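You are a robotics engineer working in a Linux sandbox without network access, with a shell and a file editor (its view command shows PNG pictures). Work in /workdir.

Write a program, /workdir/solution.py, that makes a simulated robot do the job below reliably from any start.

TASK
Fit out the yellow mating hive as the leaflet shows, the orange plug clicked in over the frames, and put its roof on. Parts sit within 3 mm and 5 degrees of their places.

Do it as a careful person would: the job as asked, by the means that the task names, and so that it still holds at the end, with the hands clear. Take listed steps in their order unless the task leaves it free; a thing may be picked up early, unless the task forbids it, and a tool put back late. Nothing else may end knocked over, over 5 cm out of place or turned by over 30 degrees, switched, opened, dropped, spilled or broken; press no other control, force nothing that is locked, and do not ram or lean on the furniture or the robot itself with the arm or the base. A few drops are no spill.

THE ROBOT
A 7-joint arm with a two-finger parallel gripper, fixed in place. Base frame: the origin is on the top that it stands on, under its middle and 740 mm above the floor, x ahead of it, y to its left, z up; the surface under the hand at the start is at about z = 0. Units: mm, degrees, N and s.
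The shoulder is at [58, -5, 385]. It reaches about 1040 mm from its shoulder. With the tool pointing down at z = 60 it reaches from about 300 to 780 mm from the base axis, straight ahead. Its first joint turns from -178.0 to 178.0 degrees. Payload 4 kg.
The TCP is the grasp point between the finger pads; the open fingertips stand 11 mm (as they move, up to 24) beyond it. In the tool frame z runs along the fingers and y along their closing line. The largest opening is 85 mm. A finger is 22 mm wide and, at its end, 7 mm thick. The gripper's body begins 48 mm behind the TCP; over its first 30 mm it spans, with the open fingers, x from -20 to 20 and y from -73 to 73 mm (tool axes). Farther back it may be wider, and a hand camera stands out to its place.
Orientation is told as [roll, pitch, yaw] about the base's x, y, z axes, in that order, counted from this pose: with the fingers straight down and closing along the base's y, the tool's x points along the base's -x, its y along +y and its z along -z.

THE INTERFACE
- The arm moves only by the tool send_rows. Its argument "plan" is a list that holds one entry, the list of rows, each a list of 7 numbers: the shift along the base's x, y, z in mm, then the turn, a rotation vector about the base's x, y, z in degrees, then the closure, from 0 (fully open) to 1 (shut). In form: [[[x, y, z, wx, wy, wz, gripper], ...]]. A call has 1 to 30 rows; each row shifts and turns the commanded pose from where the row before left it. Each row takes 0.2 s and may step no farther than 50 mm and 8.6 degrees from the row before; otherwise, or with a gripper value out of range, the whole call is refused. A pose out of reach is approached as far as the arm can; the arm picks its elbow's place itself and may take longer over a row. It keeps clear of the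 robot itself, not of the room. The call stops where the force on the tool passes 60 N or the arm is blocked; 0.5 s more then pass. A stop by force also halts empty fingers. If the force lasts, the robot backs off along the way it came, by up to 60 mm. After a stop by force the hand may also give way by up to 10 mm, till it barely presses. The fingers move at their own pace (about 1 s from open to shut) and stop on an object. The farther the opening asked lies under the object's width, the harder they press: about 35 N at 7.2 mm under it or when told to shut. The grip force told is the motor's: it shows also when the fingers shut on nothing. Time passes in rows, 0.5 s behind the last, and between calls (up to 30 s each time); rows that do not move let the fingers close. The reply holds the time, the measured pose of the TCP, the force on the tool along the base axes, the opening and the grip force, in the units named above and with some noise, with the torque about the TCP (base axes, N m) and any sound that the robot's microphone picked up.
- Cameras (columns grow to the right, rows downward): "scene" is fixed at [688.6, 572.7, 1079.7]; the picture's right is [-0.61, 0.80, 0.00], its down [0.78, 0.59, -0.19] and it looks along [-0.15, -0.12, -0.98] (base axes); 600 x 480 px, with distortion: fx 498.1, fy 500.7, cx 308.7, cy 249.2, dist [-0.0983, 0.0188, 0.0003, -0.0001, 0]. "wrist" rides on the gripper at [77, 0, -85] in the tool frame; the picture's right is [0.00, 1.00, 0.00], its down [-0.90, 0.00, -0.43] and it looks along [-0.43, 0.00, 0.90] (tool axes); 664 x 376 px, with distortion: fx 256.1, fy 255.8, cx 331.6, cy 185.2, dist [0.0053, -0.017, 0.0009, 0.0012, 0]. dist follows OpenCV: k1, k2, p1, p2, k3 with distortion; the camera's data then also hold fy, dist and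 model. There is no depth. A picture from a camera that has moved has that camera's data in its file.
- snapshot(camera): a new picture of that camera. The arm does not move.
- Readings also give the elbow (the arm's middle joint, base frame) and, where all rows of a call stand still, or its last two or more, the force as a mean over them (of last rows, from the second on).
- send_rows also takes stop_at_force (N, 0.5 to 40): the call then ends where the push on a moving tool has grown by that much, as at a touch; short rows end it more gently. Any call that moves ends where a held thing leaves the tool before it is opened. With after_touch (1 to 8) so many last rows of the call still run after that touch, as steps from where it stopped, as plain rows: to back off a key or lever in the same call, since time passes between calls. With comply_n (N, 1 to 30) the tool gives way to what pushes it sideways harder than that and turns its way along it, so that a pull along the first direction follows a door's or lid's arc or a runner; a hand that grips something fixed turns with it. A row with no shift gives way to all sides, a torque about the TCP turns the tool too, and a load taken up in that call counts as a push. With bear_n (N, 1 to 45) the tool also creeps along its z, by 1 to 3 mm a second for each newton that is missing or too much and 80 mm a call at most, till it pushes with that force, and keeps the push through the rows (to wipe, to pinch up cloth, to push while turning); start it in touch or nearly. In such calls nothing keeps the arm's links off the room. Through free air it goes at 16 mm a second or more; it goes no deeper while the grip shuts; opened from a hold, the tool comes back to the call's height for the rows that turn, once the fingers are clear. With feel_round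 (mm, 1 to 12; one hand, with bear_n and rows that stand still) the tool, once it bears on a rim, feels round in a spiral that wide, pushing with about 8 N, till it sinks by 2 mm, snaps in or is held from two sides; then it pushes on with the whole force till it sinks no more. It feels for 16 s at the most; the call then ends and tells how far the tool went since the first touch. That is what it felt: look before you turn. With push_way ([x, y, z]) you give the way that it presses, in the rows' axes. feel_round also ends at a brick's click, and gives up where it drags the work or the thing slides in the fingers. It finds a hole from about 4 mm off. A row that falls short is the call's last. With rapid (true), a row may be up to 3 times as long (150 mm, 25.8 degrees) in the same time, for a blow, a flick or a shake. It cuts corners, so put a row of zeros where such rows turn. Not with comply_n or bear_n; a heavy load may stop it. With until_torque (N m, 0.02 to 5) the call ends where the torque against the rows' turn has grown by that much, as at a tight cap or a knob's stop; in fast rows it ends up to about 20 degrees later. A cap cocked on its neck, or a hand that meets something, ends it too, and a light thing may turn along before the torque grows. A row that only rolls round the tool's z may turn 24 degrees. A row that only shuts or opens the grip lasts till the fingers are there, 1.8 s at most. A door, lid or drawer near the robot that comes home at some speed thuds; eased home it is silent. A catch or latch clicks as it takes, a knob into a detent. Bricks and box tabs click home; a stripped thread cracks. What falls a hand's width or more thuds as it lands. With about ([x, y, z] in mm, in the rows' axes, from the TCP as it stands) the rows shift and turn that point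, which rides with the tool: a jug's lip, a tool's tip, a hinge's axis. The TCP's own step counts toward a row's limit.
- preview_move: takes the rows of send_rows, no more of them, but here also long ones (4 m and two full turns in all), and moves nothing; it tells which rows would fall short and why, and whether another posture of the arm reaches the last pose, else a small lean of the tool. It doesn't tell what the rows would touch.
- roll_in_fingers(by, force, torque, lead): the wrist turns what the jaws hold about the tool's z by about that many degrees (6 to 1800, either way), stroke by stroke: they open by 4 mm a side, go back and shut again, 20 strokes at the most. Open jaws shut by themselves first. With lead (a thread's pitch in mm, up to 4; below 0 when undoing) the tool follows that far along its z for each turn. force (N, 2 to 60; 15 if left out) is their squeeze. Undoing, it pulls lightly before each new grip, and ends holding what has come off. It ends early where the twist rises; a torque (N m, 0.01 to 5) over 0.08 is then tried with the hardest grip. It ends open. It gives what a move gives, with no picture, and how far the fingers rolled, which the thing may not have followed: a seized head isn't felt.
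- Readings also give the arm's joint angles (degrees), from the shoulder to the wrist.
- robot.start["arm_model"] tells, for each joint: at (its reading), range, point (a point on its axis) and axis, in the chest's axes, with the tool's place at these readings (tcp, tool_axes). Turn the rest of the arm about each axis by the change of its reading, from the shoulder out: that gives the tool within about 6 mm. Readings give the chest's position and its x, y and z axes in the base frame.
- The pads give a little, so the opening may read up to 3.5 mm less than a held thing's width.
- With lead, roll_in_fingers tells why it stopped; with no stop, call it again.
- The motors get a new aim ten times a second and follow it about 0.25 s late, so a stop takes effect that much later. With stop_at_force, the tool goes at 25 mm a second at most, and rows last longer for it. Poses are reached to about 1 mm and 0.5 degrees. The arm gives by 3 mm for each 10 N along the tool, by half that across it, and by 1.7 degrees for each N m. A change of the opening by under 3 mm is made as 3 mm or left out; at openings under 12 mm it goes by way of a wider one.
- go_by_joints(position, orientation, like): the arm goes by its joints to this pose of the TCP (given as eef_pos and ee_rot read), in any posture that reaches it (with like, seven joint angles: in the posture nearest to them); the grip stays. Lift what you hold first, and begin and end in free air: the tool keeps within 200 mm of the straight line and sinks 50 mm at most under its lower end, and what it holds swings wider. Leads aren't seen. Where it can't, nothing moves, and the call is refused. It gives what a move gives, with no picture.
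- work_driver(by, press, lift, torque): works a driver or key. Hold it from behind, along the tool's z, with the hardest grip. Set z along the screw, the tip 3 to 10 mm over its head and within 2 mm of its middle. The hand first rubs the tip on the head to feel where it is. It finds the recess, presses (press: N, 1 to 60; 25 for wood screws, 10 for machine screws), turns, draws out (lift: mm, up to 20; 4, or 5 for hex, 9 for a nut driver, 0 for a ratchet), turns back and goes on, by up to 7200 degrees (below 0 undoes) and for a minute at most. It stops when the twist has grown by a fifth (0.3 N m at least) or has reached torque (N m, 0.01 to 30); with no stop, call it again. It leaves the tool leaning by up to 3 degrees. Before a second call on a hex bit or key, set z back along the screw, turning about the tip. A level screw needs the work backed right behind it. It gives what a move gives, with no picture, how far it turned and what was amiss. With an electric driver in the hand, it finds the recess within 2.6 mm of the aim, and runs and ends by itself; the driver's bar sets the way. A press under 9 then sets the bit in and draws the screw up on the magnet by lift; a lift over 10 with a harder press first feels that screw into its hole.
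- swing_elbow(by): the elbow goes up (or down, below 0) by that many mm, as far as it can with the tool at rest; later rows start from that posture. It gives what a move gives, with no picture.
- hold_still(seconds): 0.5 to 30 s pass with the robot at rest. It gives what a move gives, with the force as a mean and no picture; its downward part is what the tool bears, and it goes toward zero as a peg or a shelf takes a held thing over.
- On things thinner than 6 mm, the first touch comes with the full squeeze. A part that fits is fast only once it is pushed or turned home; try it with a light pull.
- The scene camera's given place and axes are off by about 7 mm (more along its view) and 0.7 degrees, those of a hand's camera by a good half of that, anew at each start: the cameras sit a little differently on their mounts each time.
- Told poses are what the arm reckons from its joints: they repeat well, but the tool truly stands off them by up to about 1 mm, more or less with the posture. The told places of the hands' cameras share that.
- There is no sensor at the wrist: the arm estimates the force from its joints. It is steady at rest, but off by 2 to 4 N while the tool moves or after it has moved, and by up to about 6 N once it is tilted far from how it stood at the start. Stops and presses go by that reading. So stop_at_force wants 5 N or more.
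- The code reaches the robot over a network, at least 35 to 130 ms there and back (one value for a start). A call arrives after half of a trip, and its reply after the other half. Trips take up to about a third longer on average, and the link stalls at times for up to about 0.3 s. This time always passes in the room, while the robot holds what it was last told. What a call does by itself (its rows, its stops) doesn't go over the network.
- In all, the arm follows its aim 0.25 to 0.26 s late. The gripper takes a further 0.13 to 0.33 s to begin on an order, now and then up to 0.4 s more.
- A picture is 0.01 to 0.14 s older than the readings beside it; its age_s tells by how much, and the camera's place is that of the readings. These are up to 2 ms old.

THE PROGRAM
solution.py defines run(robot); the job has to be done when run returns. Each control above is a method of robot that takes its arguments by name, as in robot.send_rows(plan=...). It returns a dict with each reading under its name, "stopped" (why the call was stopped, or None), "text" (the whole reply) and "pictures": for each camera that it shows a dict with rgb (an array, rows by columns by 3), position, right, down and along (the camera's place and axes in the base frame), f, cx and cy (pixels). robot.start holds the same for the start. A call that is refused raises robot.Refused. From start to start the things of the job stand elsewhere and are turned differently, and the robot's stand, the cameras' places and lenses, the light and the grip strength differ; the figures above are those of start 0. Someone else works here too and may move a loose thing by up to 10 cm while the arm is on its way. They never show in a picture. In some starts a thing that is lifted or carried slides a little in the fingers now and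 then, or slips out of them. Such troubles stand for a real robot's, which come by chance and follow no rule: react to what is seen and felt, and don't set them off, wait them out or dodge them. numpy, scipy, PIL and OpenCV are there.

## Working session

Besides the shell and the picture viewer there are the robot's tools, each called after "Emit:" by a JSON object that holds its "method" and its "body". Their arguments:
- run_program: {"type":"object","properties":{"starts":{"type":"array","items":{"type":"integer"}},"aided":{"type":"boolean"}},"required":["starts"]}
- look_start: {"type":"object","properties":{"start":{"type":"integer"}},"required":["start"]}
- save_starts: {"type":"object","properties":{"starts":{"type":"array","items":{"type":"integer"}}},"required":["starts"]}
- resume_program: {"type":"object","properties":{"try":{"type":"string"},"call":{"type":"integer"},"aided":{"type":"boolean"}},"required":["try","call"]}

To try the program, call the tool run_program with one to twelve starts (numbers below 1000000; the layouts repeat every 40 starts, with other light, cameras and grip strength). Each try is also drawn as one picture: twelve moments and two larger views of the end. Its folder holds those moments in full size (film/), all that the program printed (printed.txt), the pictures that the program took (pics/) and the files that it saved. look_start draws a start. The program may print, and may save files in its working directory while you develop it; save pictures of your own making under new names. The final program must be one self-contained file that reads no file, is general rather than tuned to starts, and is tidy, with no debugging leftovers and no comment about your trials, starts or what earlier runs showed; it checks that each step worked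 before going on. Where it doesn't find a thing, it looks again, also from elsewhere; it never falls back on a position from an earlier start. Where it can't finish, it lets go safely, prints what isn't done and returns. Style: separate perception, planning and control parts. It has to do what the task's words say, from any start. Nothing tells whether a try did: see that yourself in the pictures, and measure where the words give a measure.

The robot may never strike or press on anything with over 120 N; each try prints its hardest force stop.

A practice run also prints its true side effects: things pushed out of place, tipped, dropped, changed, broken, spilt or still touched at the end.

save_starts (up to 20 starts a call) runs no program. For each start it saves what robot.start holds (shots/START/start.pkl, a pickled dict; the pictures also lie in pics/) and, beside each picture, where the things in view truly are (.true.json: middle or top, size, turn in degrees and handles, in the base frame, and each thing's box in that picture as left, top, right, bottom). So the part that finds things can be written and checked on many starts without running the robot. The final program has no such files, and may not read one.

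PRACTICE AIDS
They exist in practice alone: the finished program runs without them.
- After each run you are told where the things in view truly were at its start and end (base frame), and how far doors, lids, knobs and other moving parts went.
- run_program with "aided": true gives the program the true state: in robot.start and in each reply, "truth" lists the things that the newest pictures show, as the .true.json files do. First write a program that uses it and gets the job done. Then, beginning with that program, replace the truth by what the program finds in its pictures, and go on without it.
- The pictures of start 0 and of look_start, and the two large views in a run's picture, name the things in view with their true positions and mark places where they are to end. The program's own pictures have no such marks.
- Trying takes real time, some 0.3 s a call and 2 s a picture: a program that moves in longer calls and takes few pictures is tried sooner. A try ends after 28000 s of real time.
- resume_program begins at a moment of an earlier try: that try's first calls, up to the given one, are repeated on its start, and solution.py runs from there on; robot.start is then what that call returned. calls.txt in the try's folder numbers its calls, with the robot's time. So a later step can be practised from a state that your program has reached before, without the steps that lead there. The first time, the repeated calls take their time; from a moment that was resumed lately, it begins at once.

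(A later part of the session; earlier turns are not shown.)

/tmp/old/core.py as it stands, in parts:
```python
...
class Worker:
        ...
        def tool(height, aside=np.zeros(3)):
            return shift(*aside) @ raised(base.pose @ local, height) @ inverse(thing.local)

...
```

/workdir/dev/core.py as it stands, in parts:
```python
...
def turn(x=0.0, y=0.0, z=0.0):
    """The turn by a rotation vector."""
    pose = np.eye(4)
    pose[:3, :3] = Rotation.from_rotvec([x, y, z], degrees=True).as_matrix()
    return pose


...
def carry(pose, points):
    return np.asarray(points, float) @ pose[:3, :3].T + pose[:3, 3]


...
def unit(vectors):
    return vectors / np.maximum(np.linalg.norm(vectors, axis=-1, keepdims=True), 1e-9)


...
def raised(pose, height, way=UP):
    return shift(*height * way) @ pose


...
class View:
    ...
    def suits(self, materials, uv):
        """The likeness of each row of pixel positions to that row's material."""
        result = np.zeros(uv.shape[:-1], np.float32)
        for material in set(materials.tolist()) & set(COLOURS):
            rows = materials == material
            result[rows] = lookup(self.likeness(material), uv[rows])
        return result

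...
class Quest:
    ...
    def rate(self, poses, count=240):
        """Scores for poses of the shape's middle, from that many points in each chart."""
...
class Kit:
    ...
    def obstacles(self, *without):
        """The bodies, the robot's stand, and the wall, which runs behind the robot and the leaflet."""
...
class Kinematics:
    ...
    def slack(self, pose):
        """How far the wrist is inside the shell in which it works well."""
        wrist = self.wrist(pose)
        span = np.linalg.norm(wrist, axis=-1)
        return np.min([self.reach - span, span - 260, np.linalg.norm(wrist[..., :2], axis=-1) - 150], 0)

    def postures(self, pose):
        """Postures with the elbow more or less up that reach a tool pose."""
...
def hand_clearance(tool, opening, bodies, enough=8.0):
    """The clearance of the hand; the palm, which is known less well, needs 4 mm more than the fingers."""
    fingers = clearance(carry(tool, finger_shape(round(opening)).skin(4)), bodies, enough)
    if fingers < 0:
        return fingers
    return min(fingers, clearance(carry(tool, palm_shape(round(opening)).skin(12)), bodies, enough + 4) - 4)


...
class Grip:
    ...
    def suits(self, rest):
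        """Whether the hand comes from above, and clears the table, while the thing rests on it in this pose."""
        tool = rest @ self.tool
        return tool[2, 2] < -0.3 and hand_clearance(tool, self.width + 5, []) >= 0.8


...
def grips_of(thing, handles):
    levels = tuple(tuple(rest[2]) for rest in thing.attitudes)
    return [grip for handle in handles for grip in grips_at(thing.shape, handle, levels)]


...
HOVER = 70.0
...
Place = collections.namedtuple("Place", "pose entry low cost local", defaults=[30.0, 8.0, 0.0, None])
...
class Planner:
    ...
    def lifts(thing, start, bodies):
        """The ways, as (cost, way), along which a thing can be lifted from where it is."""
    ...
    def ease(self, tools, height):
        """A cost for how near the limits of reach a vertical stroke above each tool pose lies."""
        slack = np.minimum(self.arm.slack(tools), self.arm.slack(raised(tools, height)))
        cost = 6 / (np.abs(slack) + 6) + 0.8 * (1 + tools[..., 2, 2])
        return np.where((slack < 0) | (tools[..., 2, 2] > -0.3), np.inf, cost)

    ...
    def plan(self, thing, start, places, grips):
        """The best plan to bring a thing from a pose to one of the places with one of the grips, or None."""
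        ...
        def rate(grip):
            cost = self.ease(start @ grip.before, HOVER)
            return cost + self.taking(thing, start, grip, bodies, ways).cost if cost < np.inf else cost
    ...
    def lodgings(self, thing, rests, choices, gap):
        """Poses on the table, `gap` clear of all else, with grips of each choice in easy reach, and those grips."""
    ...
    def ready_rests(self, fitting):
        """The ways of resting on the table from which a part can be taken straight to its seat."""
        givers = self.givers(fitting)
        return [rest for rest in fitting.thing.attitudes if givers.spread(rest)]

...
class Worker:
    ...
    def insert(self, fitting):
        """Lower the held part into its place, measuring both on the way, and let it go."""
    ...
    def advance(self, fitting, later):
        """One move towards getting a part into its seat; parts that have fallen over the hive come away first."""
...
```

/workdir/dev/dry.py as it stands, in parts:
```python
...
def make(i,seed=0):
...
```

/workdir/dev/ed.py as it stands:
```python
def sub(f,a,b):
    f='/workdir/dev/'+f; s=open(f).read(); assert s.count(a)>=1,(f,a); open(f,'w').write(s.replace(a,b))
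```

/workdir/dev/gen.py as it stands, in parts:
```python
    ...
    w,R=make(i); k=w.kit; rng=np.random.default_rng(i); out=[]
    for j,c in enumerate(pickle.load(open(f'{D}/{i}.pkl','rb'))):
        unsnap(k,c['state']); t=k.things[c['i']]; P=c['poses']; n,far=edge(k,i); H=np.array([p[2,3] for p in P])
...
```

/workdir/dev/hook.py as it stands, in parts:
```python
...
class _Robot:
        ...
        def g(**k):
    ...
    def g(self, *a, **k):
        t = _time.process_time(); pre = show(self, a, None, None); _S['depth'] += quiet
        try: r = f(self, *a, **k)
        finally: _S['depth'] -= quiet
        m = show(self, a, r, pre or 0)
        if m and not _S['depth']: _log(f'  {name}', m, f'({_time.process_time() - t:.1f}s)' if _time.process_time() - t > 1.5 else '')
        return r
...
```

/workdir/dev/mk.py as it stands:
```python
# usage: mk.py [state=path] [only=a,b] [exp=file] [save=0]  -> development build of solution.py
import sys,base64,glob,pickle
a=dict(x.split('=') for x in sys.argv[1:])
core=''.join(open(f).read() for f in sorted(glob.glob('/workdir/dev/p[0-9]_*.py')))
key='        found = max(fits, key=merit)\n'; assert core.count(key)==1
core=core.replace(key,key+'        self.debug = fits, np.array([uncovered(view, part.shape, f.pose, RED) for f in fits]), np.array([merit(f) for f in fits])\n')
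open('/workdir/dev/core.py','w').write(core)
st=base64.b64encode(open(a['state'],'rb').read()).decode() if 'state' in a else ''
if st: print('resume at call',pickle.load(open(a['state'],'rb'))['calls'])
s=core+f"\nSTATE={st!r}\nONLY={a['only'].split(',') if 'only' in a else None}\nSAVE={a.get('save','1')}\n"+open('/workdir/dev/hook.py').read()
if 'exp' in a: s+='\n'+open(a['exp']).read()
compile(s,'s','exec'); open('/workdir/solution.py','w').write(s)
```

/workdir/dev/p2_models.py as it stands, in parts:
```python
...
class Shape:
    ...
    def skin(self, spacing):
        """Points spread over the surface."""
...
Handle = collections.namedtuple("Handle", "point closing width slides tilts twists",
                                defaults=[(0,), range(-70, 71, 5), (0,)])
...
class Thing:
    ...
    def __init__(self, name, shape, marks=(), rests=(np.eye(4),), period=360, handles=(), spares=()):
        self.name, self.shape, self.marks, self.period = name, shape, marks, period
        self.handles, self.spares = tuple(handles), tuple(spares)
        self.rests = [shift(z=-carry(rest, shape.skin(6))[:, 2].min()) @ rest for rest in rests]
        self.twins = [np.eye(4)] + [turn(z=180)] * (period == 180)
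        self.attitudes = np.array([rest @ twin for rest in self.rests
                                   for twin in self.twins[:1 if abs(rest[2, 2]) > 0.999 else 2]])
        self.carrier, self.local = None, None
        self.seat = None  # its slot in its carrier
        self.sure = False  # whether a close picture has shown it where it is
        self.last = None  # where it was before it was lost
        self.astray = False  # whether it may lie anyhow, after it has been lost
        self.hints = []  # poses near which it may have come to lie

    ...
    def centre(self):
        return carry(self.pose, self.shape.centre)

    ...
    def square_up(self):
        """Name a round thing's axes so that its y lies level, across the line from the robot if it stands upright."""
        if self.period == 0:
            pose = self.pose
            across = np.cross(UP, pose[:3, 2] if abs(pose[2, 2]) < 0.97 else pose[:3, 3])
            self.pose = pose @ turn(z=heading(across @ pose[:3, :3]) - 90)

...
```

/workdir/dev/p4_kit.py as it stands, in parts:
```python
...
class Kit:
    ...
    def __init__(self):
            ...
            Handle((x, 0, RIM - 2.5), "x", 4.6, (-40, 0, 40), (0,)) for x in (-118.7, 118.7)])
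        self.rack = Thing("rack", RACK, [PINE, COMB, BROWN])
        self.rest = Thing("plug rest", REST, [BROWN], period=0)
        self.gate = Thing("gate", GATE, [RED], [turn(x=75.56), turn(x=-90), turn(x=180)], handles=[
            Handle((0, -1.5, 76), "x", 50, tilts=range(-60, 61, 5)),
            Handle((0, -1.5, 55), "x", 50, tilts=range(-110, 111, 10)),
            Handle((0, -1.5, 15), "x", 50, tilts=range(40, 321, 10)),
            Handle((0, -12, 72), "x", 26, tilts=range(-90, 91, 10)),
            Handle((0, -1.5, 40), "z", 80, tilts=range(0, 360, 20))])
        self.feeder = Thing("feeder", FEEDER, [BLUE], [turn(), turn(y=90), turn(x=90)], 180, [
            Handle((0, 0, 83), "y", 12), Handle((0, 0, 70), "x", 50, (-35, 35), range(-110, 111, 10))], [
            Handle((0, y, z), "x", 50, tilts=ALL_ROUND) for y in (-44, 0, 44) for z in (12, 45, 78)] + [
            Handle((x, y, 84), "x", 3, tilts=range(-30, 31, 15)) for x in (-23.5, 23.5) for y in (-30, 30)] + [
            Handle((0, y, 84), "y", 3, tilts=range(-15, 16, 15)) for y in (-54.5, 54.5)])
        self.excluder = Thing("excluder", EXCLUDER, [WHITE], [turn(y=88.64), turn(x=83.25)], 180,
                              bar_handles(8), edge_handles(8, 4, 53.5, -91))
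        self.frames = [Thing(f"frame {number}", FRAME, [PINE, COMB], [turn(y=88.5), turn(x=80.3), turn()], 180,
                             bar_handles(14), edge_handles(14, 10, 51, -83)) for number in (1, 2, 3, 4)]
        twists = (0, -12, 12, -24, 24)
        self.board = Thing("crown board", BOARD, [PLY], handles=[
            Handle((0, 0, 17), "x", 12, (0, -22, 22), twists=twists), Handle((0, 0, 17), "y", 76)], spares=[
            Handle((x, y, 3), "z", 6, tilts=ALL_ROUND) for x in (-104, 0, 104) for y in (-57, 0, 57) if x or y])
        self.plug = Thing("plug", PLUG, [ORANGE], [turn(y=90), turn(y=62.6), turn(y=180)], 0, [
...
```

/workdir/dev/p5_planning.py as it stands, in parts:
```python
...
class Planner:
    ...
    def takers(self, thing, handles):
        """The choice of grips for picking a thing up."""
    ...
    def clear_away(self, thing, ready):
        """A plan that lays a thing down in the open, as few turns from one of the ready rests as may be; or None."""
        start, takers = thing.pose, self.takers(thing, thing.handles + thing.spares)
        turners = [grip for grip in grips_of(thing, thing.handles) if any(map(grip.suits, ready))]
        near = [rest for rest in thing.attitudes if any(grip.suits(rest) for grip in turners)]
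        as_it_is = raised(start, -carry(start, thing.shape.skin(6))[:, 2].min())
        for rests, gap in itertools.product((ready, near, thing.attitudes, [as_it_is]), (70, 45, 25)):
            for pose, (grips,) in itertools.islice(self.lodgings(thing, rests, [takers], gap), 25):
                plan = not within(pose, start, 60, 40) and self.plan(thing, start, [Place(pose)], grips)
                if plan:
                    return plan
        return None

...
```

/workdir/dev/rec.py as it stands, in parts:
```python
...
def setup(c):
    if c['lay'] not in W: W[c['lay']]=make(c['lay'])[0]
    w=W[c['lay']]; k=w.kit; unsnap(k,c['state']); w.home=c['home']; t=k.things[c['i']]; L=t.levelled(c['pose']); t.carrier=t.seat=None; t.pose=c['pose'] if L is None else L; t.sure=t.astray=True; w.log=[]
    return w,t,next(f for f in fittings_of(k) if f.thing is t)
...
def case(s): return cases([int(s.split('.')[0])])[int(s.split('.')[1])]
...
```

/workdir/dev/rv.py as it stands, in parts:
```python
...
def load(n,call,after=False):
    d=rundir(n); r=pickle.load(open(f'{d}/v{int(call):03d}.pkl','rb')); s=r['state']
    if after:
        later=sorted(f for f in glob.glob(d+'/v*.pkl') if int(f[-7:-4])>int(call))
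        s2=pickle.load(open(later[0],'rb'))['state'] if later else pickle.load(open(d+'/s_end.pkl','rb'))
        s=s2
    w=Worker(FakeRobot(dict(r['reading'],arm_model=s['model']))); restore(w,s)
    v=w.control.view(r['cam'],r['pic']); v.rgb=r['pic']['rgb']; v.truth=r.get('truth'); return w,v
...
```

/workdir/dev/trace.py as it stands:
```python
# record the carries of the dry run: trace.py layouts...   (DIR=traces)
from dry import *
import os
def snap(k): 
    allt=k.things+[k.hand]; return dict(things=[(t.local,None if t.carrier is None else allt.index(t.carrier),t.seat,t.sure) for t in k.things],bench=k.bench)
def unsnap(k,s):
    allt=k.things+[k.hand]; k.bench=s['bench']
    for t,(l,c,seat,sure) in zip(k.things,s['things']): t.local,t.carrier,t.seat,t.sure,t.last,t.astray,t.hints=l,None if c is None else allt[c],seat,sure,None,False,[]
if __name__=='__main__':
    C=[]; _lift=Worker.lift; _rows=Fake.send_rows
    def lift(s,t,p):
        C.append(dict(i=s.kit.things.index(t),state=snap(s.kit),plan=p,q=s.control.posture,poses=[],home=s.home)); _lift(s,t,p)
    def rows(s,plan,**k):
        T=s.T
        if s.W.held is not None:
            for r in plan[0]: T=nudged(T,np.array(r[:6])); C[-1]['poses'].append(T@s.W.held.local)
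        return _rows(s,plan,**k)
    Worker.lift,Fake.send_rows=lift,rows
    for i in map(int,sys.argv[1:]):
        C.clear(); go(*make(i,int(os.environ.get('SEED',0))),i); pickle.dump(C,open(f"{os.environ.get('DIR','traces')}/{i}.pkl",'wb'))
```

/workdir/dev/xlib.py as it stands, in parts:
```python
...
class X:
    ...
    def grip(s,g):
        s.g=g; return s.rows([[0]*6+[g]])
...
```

```bash
cd /workdir/dev; pkill -f rec.py; cat /tmp/r0.txt /tmp/r1.txt | sort -n > /tmp/rec_old.txt; grep -v " ok" /tmp/rec_old.txt | cut -c1-200; python mk.py
```

```text
  return distance, np.degrees(np.arccos(min(a[:3, 2] @ b[:3, 2], 1)))
  return distance, np.degrees(np.arccos(min(a[:3, 2] @ b[:3, 2], 1)))
  return distance, np.degrees(np.arccos(min(a[:3, 2] @ b[:3, 2], 1)))
/workdir/dev/core.py:402: RuntimeWarning: invalid value encountered in arccos
/workdir/dev/core.py:402: RuntimeWarning: invalid value encountered in arccos
/workdir/dev/core.py:402: RuntimeWarning: invalid value encountered in arccos
0.10 frame 1 rack FAIL  | h[120, 133, 37] up[-0.9, 0.3, 0.3] r616 6s
0.14 frame 3 rack LOOP rake rake rake rake rake rake rake | h[96, 127, 27] up[0.9, -0.0, -0.5] r650 221s
0.2 gate lean LOOP rake rake lay1(26,7) lay1(26,5) lay1(26,5) lay1(26,5) lay1(26,5) | h[100, 106, 29] up[-0.9, -0.5, 0.1] r621 11s
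0.3 gate table LOOP lay1(26,5) lay1(26,5) lay1(26,5) lay1(26,5) lay1(26,5) lay1(26,5) lay1(26,5) | h[35, 226, 9] up[0.0, -1.0, -0.0] r522 9s
1.1 gate lean FAIL  | h[-69, -137, 8] up[-0.0, 1.0, 0.1] r764 1s
1.20 plug table LOOP lay2(27.5,6) lay2(27.5,5) lay2(27.5,5) lay2(27.5,5) lay2(27.5,5) lay2(27.5,5) lay2(27.5,5) | h[70, 101, 17] up[0.0, 0.0, -1.0] r553 16s
2.5 feeder hive FAIL  | h[-38, 7, 128] up[-1.0, 0.1, -0.2] r736 2s
2.7 excluder lean FAIL  | h[163, -3, 34] up[0.7, -0.0, -0.7] r638 23s
3.3 gate deep LOOP rake rake rake rake rake rake rake | h[61, -4, 40] up[-0.0, -0.9, -0.5] r644 15s
3.4 feeder table LOOP rake rake rake rake rake rake rake | h[66, 137, 25] up[1.0, -0.0, -0.0] r626 20s
4.21 plug table LOOP lay2(27.5,5) lay2(27.5,5) lay2(27.5,5) lay2(27.5,5) lay2(27.5,5) lay2(27.5,5) lay2(27.5,5) | h[139, 166, 17] up[-0.0, -0.0, -1.0] r446 19s
4.24 roof lean FAIL  | h[0, -142, 81] up[-0.0, 0.7, 0.7] r751 5s
4.3 gate table FAIL  | h[-15, -152, 4] up[0.0, 1.0, 0.2] r779 1s
4.8 excluder lean FAIL  | h[157, -57, 35] up[0.7, -0.0, 0.7] r627 4s
5.0 gate table FAIL rake | h[-181, -86, 9] up[0.0, -1.0, -0.0] r732 4s
5.13 frame 3 rack FAIL  | h[-122, -267, 53] up[-0.3, 0.0, 1.0] r535 90s
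5.2 feeder lean LOOP rake rake rake rake rake rake rake | h[29, -136, 46] up[-0.8, 0.0, -0.6] r534 102s
7.0 gate lean FAIL  | h[-64, -115, 23] up[-0.7, 0.7, -0.2] r617 2s
7.21 roof lean LOOP rake rake rake rake rake rake rake | h[34, -294, 33] up[-0.0, -0.0, -1.0] r409 33s
8.20 roof lean FAIL  | h[-5, 138, 81] up[-0.0, 0.7, 0.7] r792 5s
8.21 roof lean FAIL  | h[-2, 137, 81] up[-0.0, 0.7, 0.7] r793 5s
8.4 excluder deep FAIL  | h[-27, 8, 15] up[-1.0, 0.0, 0.0] r730 3s
10.20 plug table LOOP lay2(27.5,6) lay2(27.5,5) lay2(27.5,5) lay2(27.5,5) lay2(27.5,5) lay2(27.5,5) lay2(27.5,5) | h[-182, -39, 17] up[0.0, 0.0, -1.0] r464 18s
10.21 plug table LOOP lay2(27.5,5) lay2(27.5,5) lay2(27.5,5) lay2(27.5,5) lay2(27.5,5) lay2(27.5,5) lay2(27.5,5) | h[-187, -94, 17] up[0.0, 0.0, -1.0] r418 19s
12.25 roof lean FAIL rake | h[-11, 199, 33] up[0.0, -0.0, -1.0] r727 10s
13.23 plug table LOOP lay2(27.5,6) lay2(27.5,5) lay2(27.5,5) lay2(27.5,5) lay2(27.5,5) lay2(27.5,5) lay2(27.5,5) | h[-12, 136, 17] up[0.0, 0.0, -1.0] r508 20s
15.2 gate table FAIL  | h[-64, -148, 4] up[0.0, 1.0, 0.2] r797 2s
16.9 frame 1 lean FAIL  | h[133, -137, 22] up[0.9, -0.0, -0.4] r631 5s
```

```bash
cd /workdir/dev; export OMP_NUM_THREADS=1; python show.py 0.10 0.14 0.2 1.1 2.5 2.7 3.3 3.4 4.24 4.3 4.8 5.0 5.13 5.2 7.0 7.21 8.20 8.4 12.25 15.2 16.9
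```

```text
(no output)
```

View /workdir/view/a.png

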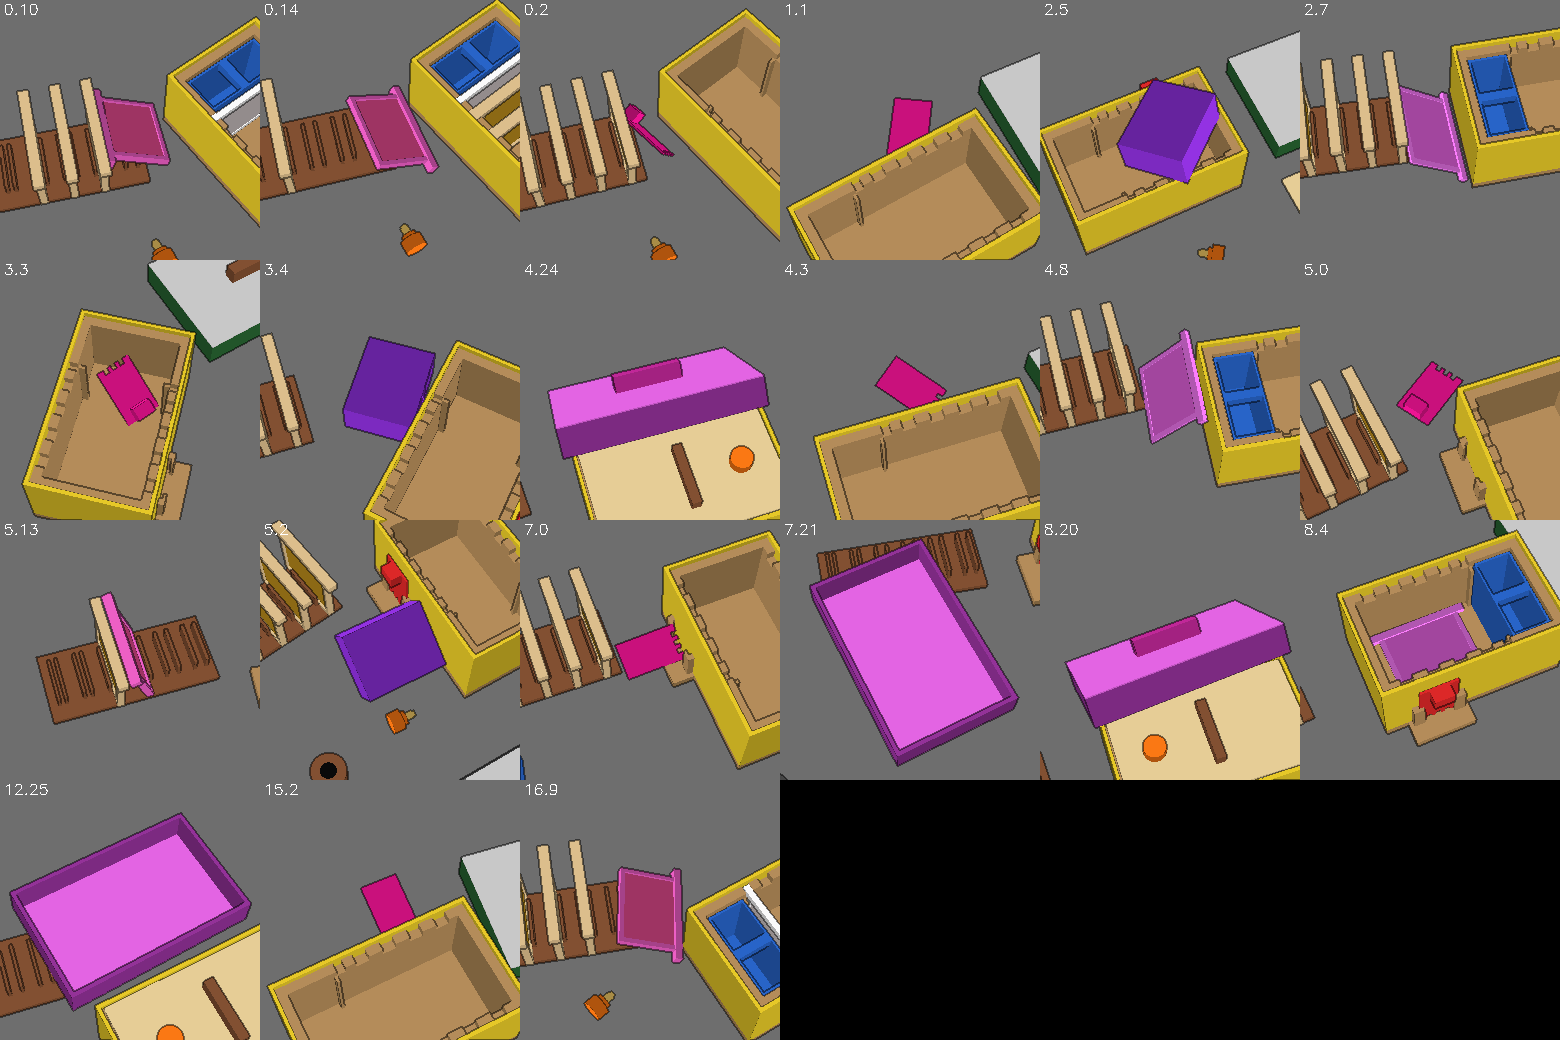

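```bash
cd /workdir/dev; export OMP_NUM_THREADS=1; cat > paths.py <<'E'
from trace import *
D=os.environ.get('DIR','traces'); S=.42; N=330; ims=[]
COL={'gate':(0,0,255),'feeder':(255,80,0),'excluder':(255,0,255),'frame':(0,140,200),'crown':(0,160,0),'plug':(0,130,255),'roof':(0,0,0),'hive':(90,90,90)}
for i in map(int,sys.argv[1:]):
    w,R=make(i); k=w.kit; C=pickle.load(open(f'{D}/{i}.pkl','rb')); unsnap(k,C[0]['state']); im=np.full((N,N,3),255,np.uint8)
    c0=np.mean([t.centre[:2] for t in (k.hive,k.rack,k.roof,k.board) if t.known],0); u=unit(c0); M=np.array([[u[1],-u[0]],[-u[0],-u[1]]])
    px=lambda p:((np.asarray(p)[...,:2]-c0)@M.T*S+N/2).round().astype(np.int32)
    cv2.circle(im,tuple(px(np.array([58,-5.])).tolist()),int(730*S),(200,200,200),1)
    for t in k.things:
        if t.known: cv2.polylines(im,[cv2.convexHull(px(carry(t.pose,t.shape.skin(20))))],True,COL.get(t.name.split()[0],(150,150,150)),1)
    for c in C:
        t=k.things[c['i']]; cv2.polylines(im,[px([carry(P,t.shape.centre) for P in c['poses']])],False,COL[t.name.split()[0]],2 if t in (k.roof,k.gate,k.excluder) else 1)
    cv2.putText(im,str(i),(3,14),0,.5,(0,0,0),1); cv2.rectangle(im,(0,0),(N-1,N-1),(0,0,0)); ims.append(im)
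while len(ims)%5: ims.append(0*ims[0])
cv2.imwrite('/workdir/view/a.png',np.vstack([np.hstack(ims[i:i+5]) for i in range(0,len(ims),5)]))
E
python paths.py $(seq 0 14)
cat > u1.py <<'E'
from rec import *
for s in ('0.3','1.20'):
    w,t,f=setup(case(s)); G=grips_of(t,t.handles+t.spares); S=np.array([[g.suits(r) for g in G] for r in t.attitudes]).astype(int)
    print(s,len(G)); print(S@S.T); print('ready',[r[2,:3].round(2) for r in w.planner.ready_rests(f)])
E
python u1.py
```

```text
0.3 1008
[[202   0   4]
 [  0  61   0]
 [  4   0 170]]
ready [array([0.  , 0.97, 0.25])]
1.20 1160
[[215 153  14]
 [153 243   0]
 [ 14   0 176]]
ready [array([-1.,  0.,  0.]), array([-0.89,  0.  ,  0.46])]
```

View /workdir/view/a.png

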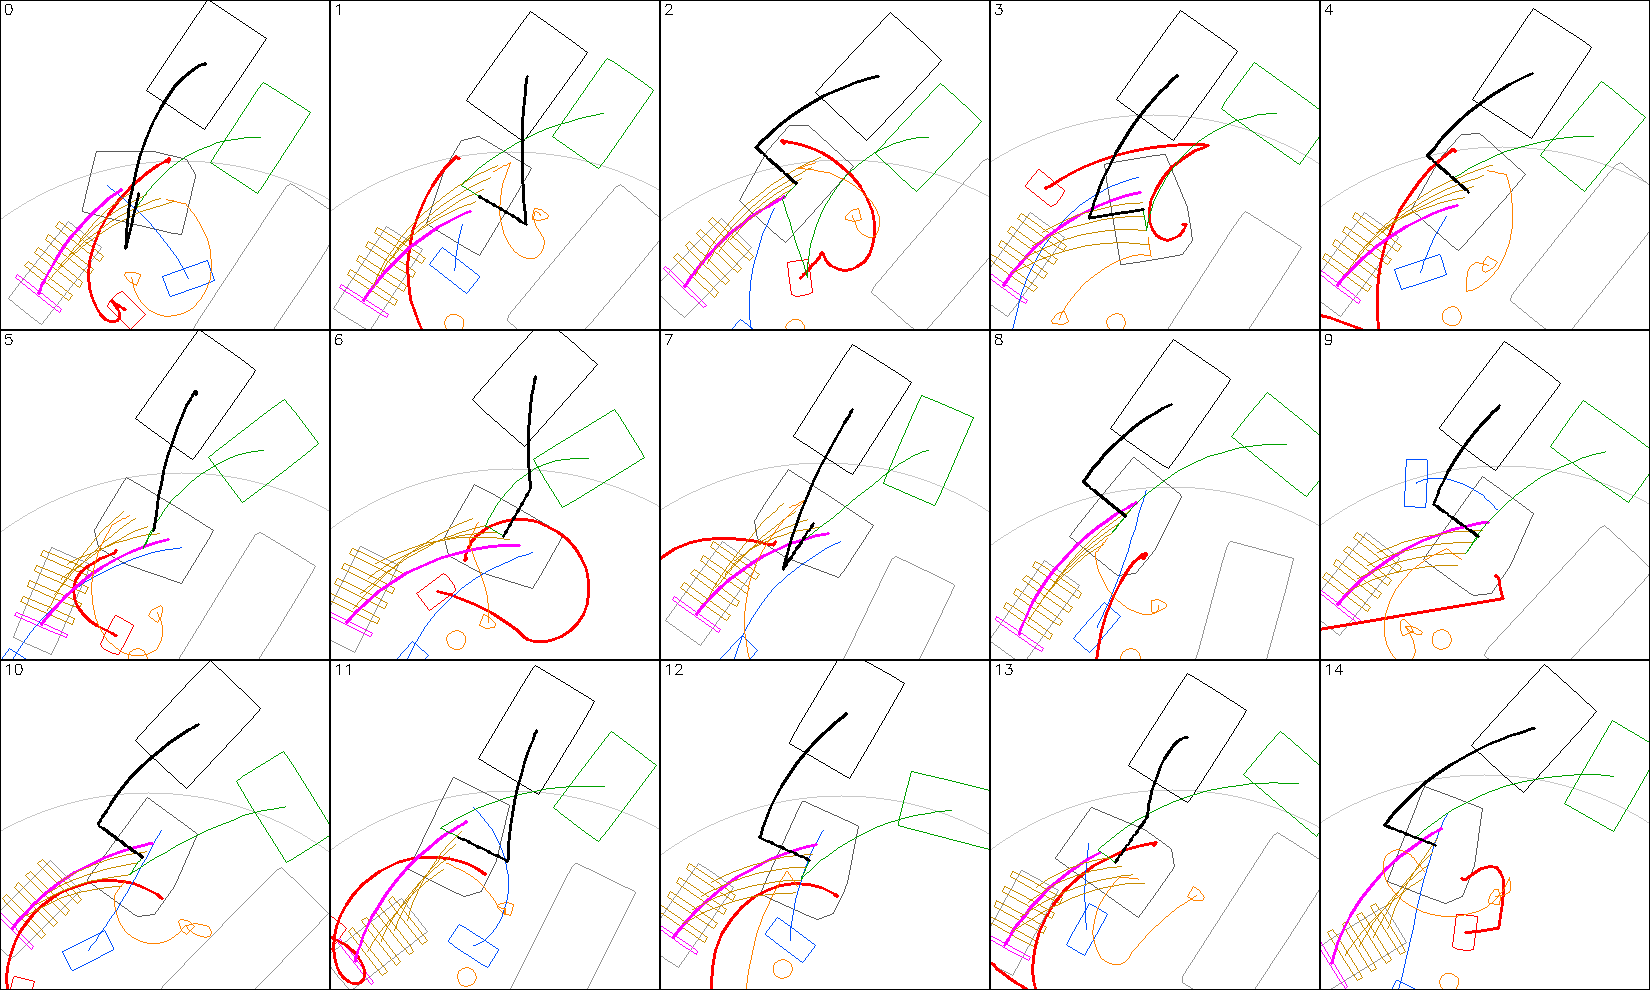

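```bash
cd /workdir/dev; export OMP_NUM_THREADS=1; cat ed.py; cat > /tmp/e.py <<'E'
import sys; sys.path.insert(0,'/workdir/dev')
from ed import sub
sub('p2_models.py',"[turn(z=180)] * (period == 180)","[turn(z=180)] * (period < 360)")
sub('p4_kit.py',"""            Handle((0, -1.5, 40), "z", 80, tilts=range(0, 360, 20))])
""","""            Handle((0, -1.5, 40), "z", 80, tilts=range(0, 360, 20))], spares=[
            Handle((0, -13, 70), "x", 26, tilts=range(95, 266, 5))] + [
            Handle((0, -1.5, z), "x", 50, tilts=range(95, 266, 5)) for z in (35, 55)])
""")
sub('p4_kit.py',"""            Handle((x, y, 84), "x", 3, tilts=range(-30, 31, 15)) for x in (-23.5, 23.5) for y in (-30, 30)] + [
            Handle((0, y, 84), "y", 3, tilts=range(-15, 16, 15)) for y in (-54.5, 54.5)])
""","""            Handle((x, y, 84), "x", 3, tilts=range(-45, 46, 15)) for x in (-23.5, 23.5) for y in (-30, 30)] + [
            Handle((0, y, 84), "y", width, (0, -6, 6), range(-60, 61, 15))
            for y, width in ((-54.5, 3), (0, 12), (54.5, 3))])
""")
sub('p5_planning.py',"""        start, takers = thing.pose, self.takers(thing, thing.handles + thing.spares)
        turners = [grip for grip in grips_of(thing, thing.handles) if any(map(grip.suits, ready))]
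        near = [rest for rest in thing.attitudes if any(grip.suits(rest) for grip in turners)]
""","""        start, takers = thing.pose, self.takers(thing, thing.handles + thing.spares)
        turners = [grip for grip in takers.grips if any(map(grip.suits, ready))]
        near = [rest for rest in thing.attitudes if any(grip.suits(rest) for grip in turners)]
""")
E
python /tmp/e.py; python mk.py; python u1.py; python rec.py 0.3 1.20 4.21 10.20 13.23 2.5 3.4 5.2
```

```text
def sub(f,a,b):
    f='/workdir/dev/'+f; s=open(f).read(); assert s.count(a)>=1,(f,a); open(f,'w').write(s.replace(a,b))
0.3 1690
[[321   0  49]
 [  0 153  21]
 [ 49  21 587]]
ready [array([0.  , 0.97, 0.25])]
1.20 1192
[[215   0 153   0  14]
 [  0 215   0 153  14]
 [153   0 243   0   0]
 [  0 153   0 243   0]
 [ 14  14   0   0 176]]
ready [array([-1.,  0.,  0.]), array([1., 0., 0.]), array([-0.89,  0.  ,  0.46]), array([0.89, 0.  , 0.46])]
0.3 gate table ok lay1(26,5) lay2(26,6) lay0(50,13) seat(50,8) | h[35, 226, 9] up[0.0, -1.0, -0.0] r522 9s
1.20 plug table ok lay4(27.5,6) lay1(27.5,12) seat(27.5,5) | h[70, 101, 17] up[0.0, 0.0, -1.0] r553 11s
4.21 plug table ok lay4(27.5,5) lay1(27.5,12) seat(27.5,5) | h[139, 166, 17] up[-0.0, -0.0, -1.0] r446 13s
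10.20 plug table LOOP lay4(27.5,6) lay4(27.5,5) lay4(27.5,5) lay4(27.5,5) lay4(27.5,5) lay4(27.5,5) lay4(27.5,5) | h[-182, -39, 17] up[0.0, 0.0, -1.0] r464 22s
13.23 plug table ok lay1(27.5,11) seat(27.5,5) | h[-12, 136, 17] up[0.0, 0.0, -1.0] r508 8s
2.5 feeder hive FAIL  | h[-38, 7, 128] up[-1.0, 0.1, -0.2] r736 4s
3.4 feeder table LOOP rake rake rake rake rake rake rake | h[66, 137, 25] up[1.0, -0.0, -0.0] r626 24s
5.2 feeder lean ok rake lay0(12,9) seat(12,2) | h[29, -136, 46] up[-0.8, 0.0, -0.6] r534 40s
```

```bash
cd /workdir/dev; export OMP_NUM_THREADS=1; cat > u2.py <<'E'
from rec import *
np.set_printoptions(precision=2,suppress=True,linewidth=200)
w,t,f=setup(case('10.20')); w.advance(f,[]); t.square_up(); print(t.pose); P=w.planner
tk=P.takers(t,t.handles+t.spares)
for g in tk.grips:
    if g.suits(t.attitudes[4]) and (g.suits(t.attitudes[0]) or g.suits(t.attitudes[1])):
        T=t.pose@g.before; print(g.tool[:3,2],T[:3,2],round(g.cost,1),P.ease(T,HOVER),tk.rate(g),P.arm.slack(T), len(P.arm.postures(T)))
for r in t.attitudes[:2]:
    for pose,(gs,) in itertools.islice(P.lodgings(t,[r],[tk],45),4): print(pose[:3,3],len(gs),P.plan(t,t.pose,[Place(pose)],gs) is not None)
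E
python u2.py
```

```text
[[  -0.87    0.49    0.    387.41]
 [   0.49    0.87   -0.   -216.1 ]
 [  -0.     -0.     -1.     15.8 ]
 [   0.      0.      0.      1.  ]]
[0.5  0.   0.87] [-0.44  0.24 -0.87] 1.7 0.14282162789012537 inf 162.34095344159005 17
[-0.5   0.    0.87] [ 0.44 -0.24 -0.87] 1.7 inf inf -16.638106461959126 0
[0.57 0.   0.82] [-0.5   0.28 -0.82] 1.8 0.1871866009061234 inf 135.14911642976676 16
[-0.57  0.    0.82] [ 0.5  -0.28 -0.82] 1.8 inf inf -33.18853144895141 0
[0.5  0.   0.87] [-0.44  0.24 -0.87] 1.9 0.14289742856753485 inf 161.9836980787304 17
[-0.5   0.    0.87] [ 0.44 -0.24 -0.87] 1.9 inf inf -17.416172676151064 0
[0.64 0.   0.77] [-0.56  0.31 -0.77] 2.1 0.23952071036888545 inf 108.59946609212363 16
[-0.64  0.    0.77] [ 0.56 -0.31 -0.77] 2.1 inf inf -44.81358343883963 0
[0.71 0.   0.71] [-0.62  0.34 -0.71] 2.3 0.30190174983462476 inf 82.77423888759097 15
[0.71 0.   0.71] [-0.62  0.34 -0.71] 2.3 0.30190174983462476 inf 82.77423888759097 16
[-0.71  0.    0.71] [ 0.62 -0.34 -0.71] 2.3 inf inf -50.54965036369248 0
[-0.71  0.    0.71] [ 0.62 -0.34 -0.71] 2.3 inf inf -50.54965036369248 0
[0.57 0.   0.82] [-0.5   0.28 -0.82] 2.5 0.1875716178843264 inf 133.88213847675263 16
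[-0.57  0.    0.82] [ 0.5  -0.28 -0.82] 2.5 inf inf -35.824317944716825 0
[0.5  0.   0.87] [-0.44  0.24 -0.87] 2.5 0.1431287649066898 inf 160.90270448517026 16
[-0.5   0.    0.87] [ 0.44 -0.24 -0.87] 2.5 inf inf -19.740516447142852 0
[0.64 0.   0.77] [-0.56  0.31 -0.77] 2.9 0.2399418602764202 inf 107.68499245302837 15
[0.64 0.   0.77] [-0.56  0.31 -0.77] 2.9 0.2399418602764202 inf 107.68499245302837 16
[-0.64  0.    0.77] [ 0.56 -0.31 -0.77] 2.9 inf inf -46.62750685771462 0
[-0.64  0.    0.77] [ 0.56 -0.31 -0.77] 2.9 inf inf -46.62750685771462 0
[0.71 0.   0.71] [-0.62  0.34 -0.71] 2.9 0.30218897608691886 inf 82.3985701296101 15
[0.71 0.   0.71] [-0.62  0.34 -0.71] 2.9 0.30218897608691886 inf 82.3985701296101 16
[-0.71  0.    0.71] [ 0.62 -0.34 -0.71] 2.9 inf inf -51.2421322839198 0
[-0.71  0.    0.71] [ 0.62 -0.34 -0.71] 2.9 inf inf -51.2421322839198 0
[0.77 0.   0.64] [-0.67  0.37 -0.64] 3.1 0.37937132795244083 inf 58.10159456480096 14
[-0.77  0.    0.64] [ 0.67 -0.37 -0.64] 3.1 inf inf -49.226089872804806 0
[0.77 0.   0.64] [-0.67  0.37 -0.64] 3.5 0.3799768761990556 inf 57.689559121059915 14
[-0.77  0.    0.64] [ 0.67 -0.37 -0.64] 3.5 inf inf -49.90770089195871 0
```

```bash
cd /workdir/dev; export OMP_NUM_THREADS=1; cat > u2.py <<'E'
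from rec import *
np.set_printoptions(precision=2,suppress=True,linewidth=200)
w,t,f=setup(case('10.20')); w.advance(f,[]); t.square_up(); P=w.planner; B=w.kit.obstacles(t)
tk=P.takers(t,t.handles+t.spares); print(P.lifts(t,t.pose,B))
for g in tk.grips:
    T=t.pose@g.before
    if g.suits(t.attitudes[4]) and (g.suits(t.attitudes[0]) or g.suits(t.attitudes[1])) and P.ease(T,HOVER)<9:
        print(g.tool[:3,2],g.tool[:3,0],[round(x,1) for x in (hand_clearance(T,27.5,[]),hand_clearance(T,27.5,B),hand_clearance(T,32.5,B))],[round(hand_clearance(raised(T,h),32.5,[(t.shape,t.pose)]),1) for h in (0,12,30)])
E
python u2.py
```

```text
[(0.0, array([0., 0., 1.])), (1.5, array([1., 0., 1.])), (1.5, array([0.71, 0.71, 1.  ])), (1.5, array([0., 1., 1.])), (1.5, array([-0.71,  0.71,  1.  ])), (1.5, array([-1.,  0.,  1.])), (1.5, array([-0.71, -0.71,  1.  ])), (1.5, array([-0., -1.,  1.])), (1.5, array([ 0.71, -0.71,  1.  ]))]
[0.5  0.   0.87] [-0.87  0.    0.5 ] [np.float64(1.3), np.float64(-5.5), np.float64(-5.5)] [np.float64(1.6), np.float64(3.0), 8.0]
[0.57 0.   0.82] [-0.82  0.    0.57] [np.float64(1.3), np.float64(-8.1), np.float64(-8.1)] [np.float64(1.6), np.float64(3.4), 8.0]
[0.5  0.   0.87] [-0.87  0.    0.5 ] [np.float64(2.2), np.float64(-5.8), np.float64(-5.8)] [np.float64(2.2), np.float64(3.6), 8.0]
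[0.64 0.   0.77] [-0.77  0.    0.64] [np.float64(1.4), np.float64(-6.2), np.float64(-6.2)] [np.float64(1.6), np.float64(3.8), 8.0]
[0.71 0.   0.71] [ 0.71  0.   -0.71] [np.float64(1.4), np.float64(-9.0), np.float64(-9.0)] [np.float64(1.6), np.float64(4.0), 8.0]
[0.71 0.   0.71] [-0.71  0.    0.71] [np.float64(1.4), np.float64(-9.0), np.float64(-9.0)] [np.float64(1.6), np.float64(4.0), 8.0]
[0.57 0.   0.82] [-0.82  0.    0.57] [np.float64(3.8), np.float64(-7.5), np.float64(-7.5)] [np.float64(2.2), np.float64(5.0), 8.0]
[0.5  0.   0.87] [-0.87  0.    0.5 ] [np.float64(4.8), np.float64(-6.0), np.float64(-6.0)] [np.float64(2.2), np.float64(5.4), 8.0]
[0.64 0.   0.77] [ 0.77  0.   -0.64] [np.float64(2.8), np.float64(-5.9), np.float64(-5.9)] [np.float64(2.2), np.float64(4.6), 8.0]
[0.64 0.   0.77] [-0.77  0.    0.64] [np.float64(2.8), np.float64(-6.6), np.float64(-6.6)] [np.float64(2.2), np.float64(4.6), 8.0]
[0.71 0.   0.71] [ 0.71  0.   -0.71] [np.float64(1.9), np.float64(-9.3), np.float64(-9.3)] [np.float64(2.1), np.float64(4.3), 8.0]
[0.71 0.   0.71] [-0.71  0.    0.71] [np.float64(1.9), np.float64(-9.3), np.float64(-9.3)] [np.float64(2.1), np.float64(4.3), 8.0]
[0.77 0.   0.64] [ 0.64  0.   -0.77] [np.float64(1.0), np.float64(-9.2), np.float64(-9.2)] [np.float64(1.2), np.float64(4.1), 8.0]
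[0.77 0.   0.64] [ 0.64  0.   -0.77] [np.float64(1.4), np.float64(-9.5), np.float64(-9.5)] [np.float64(1.6), np.float64(4.4), 8.0]
```

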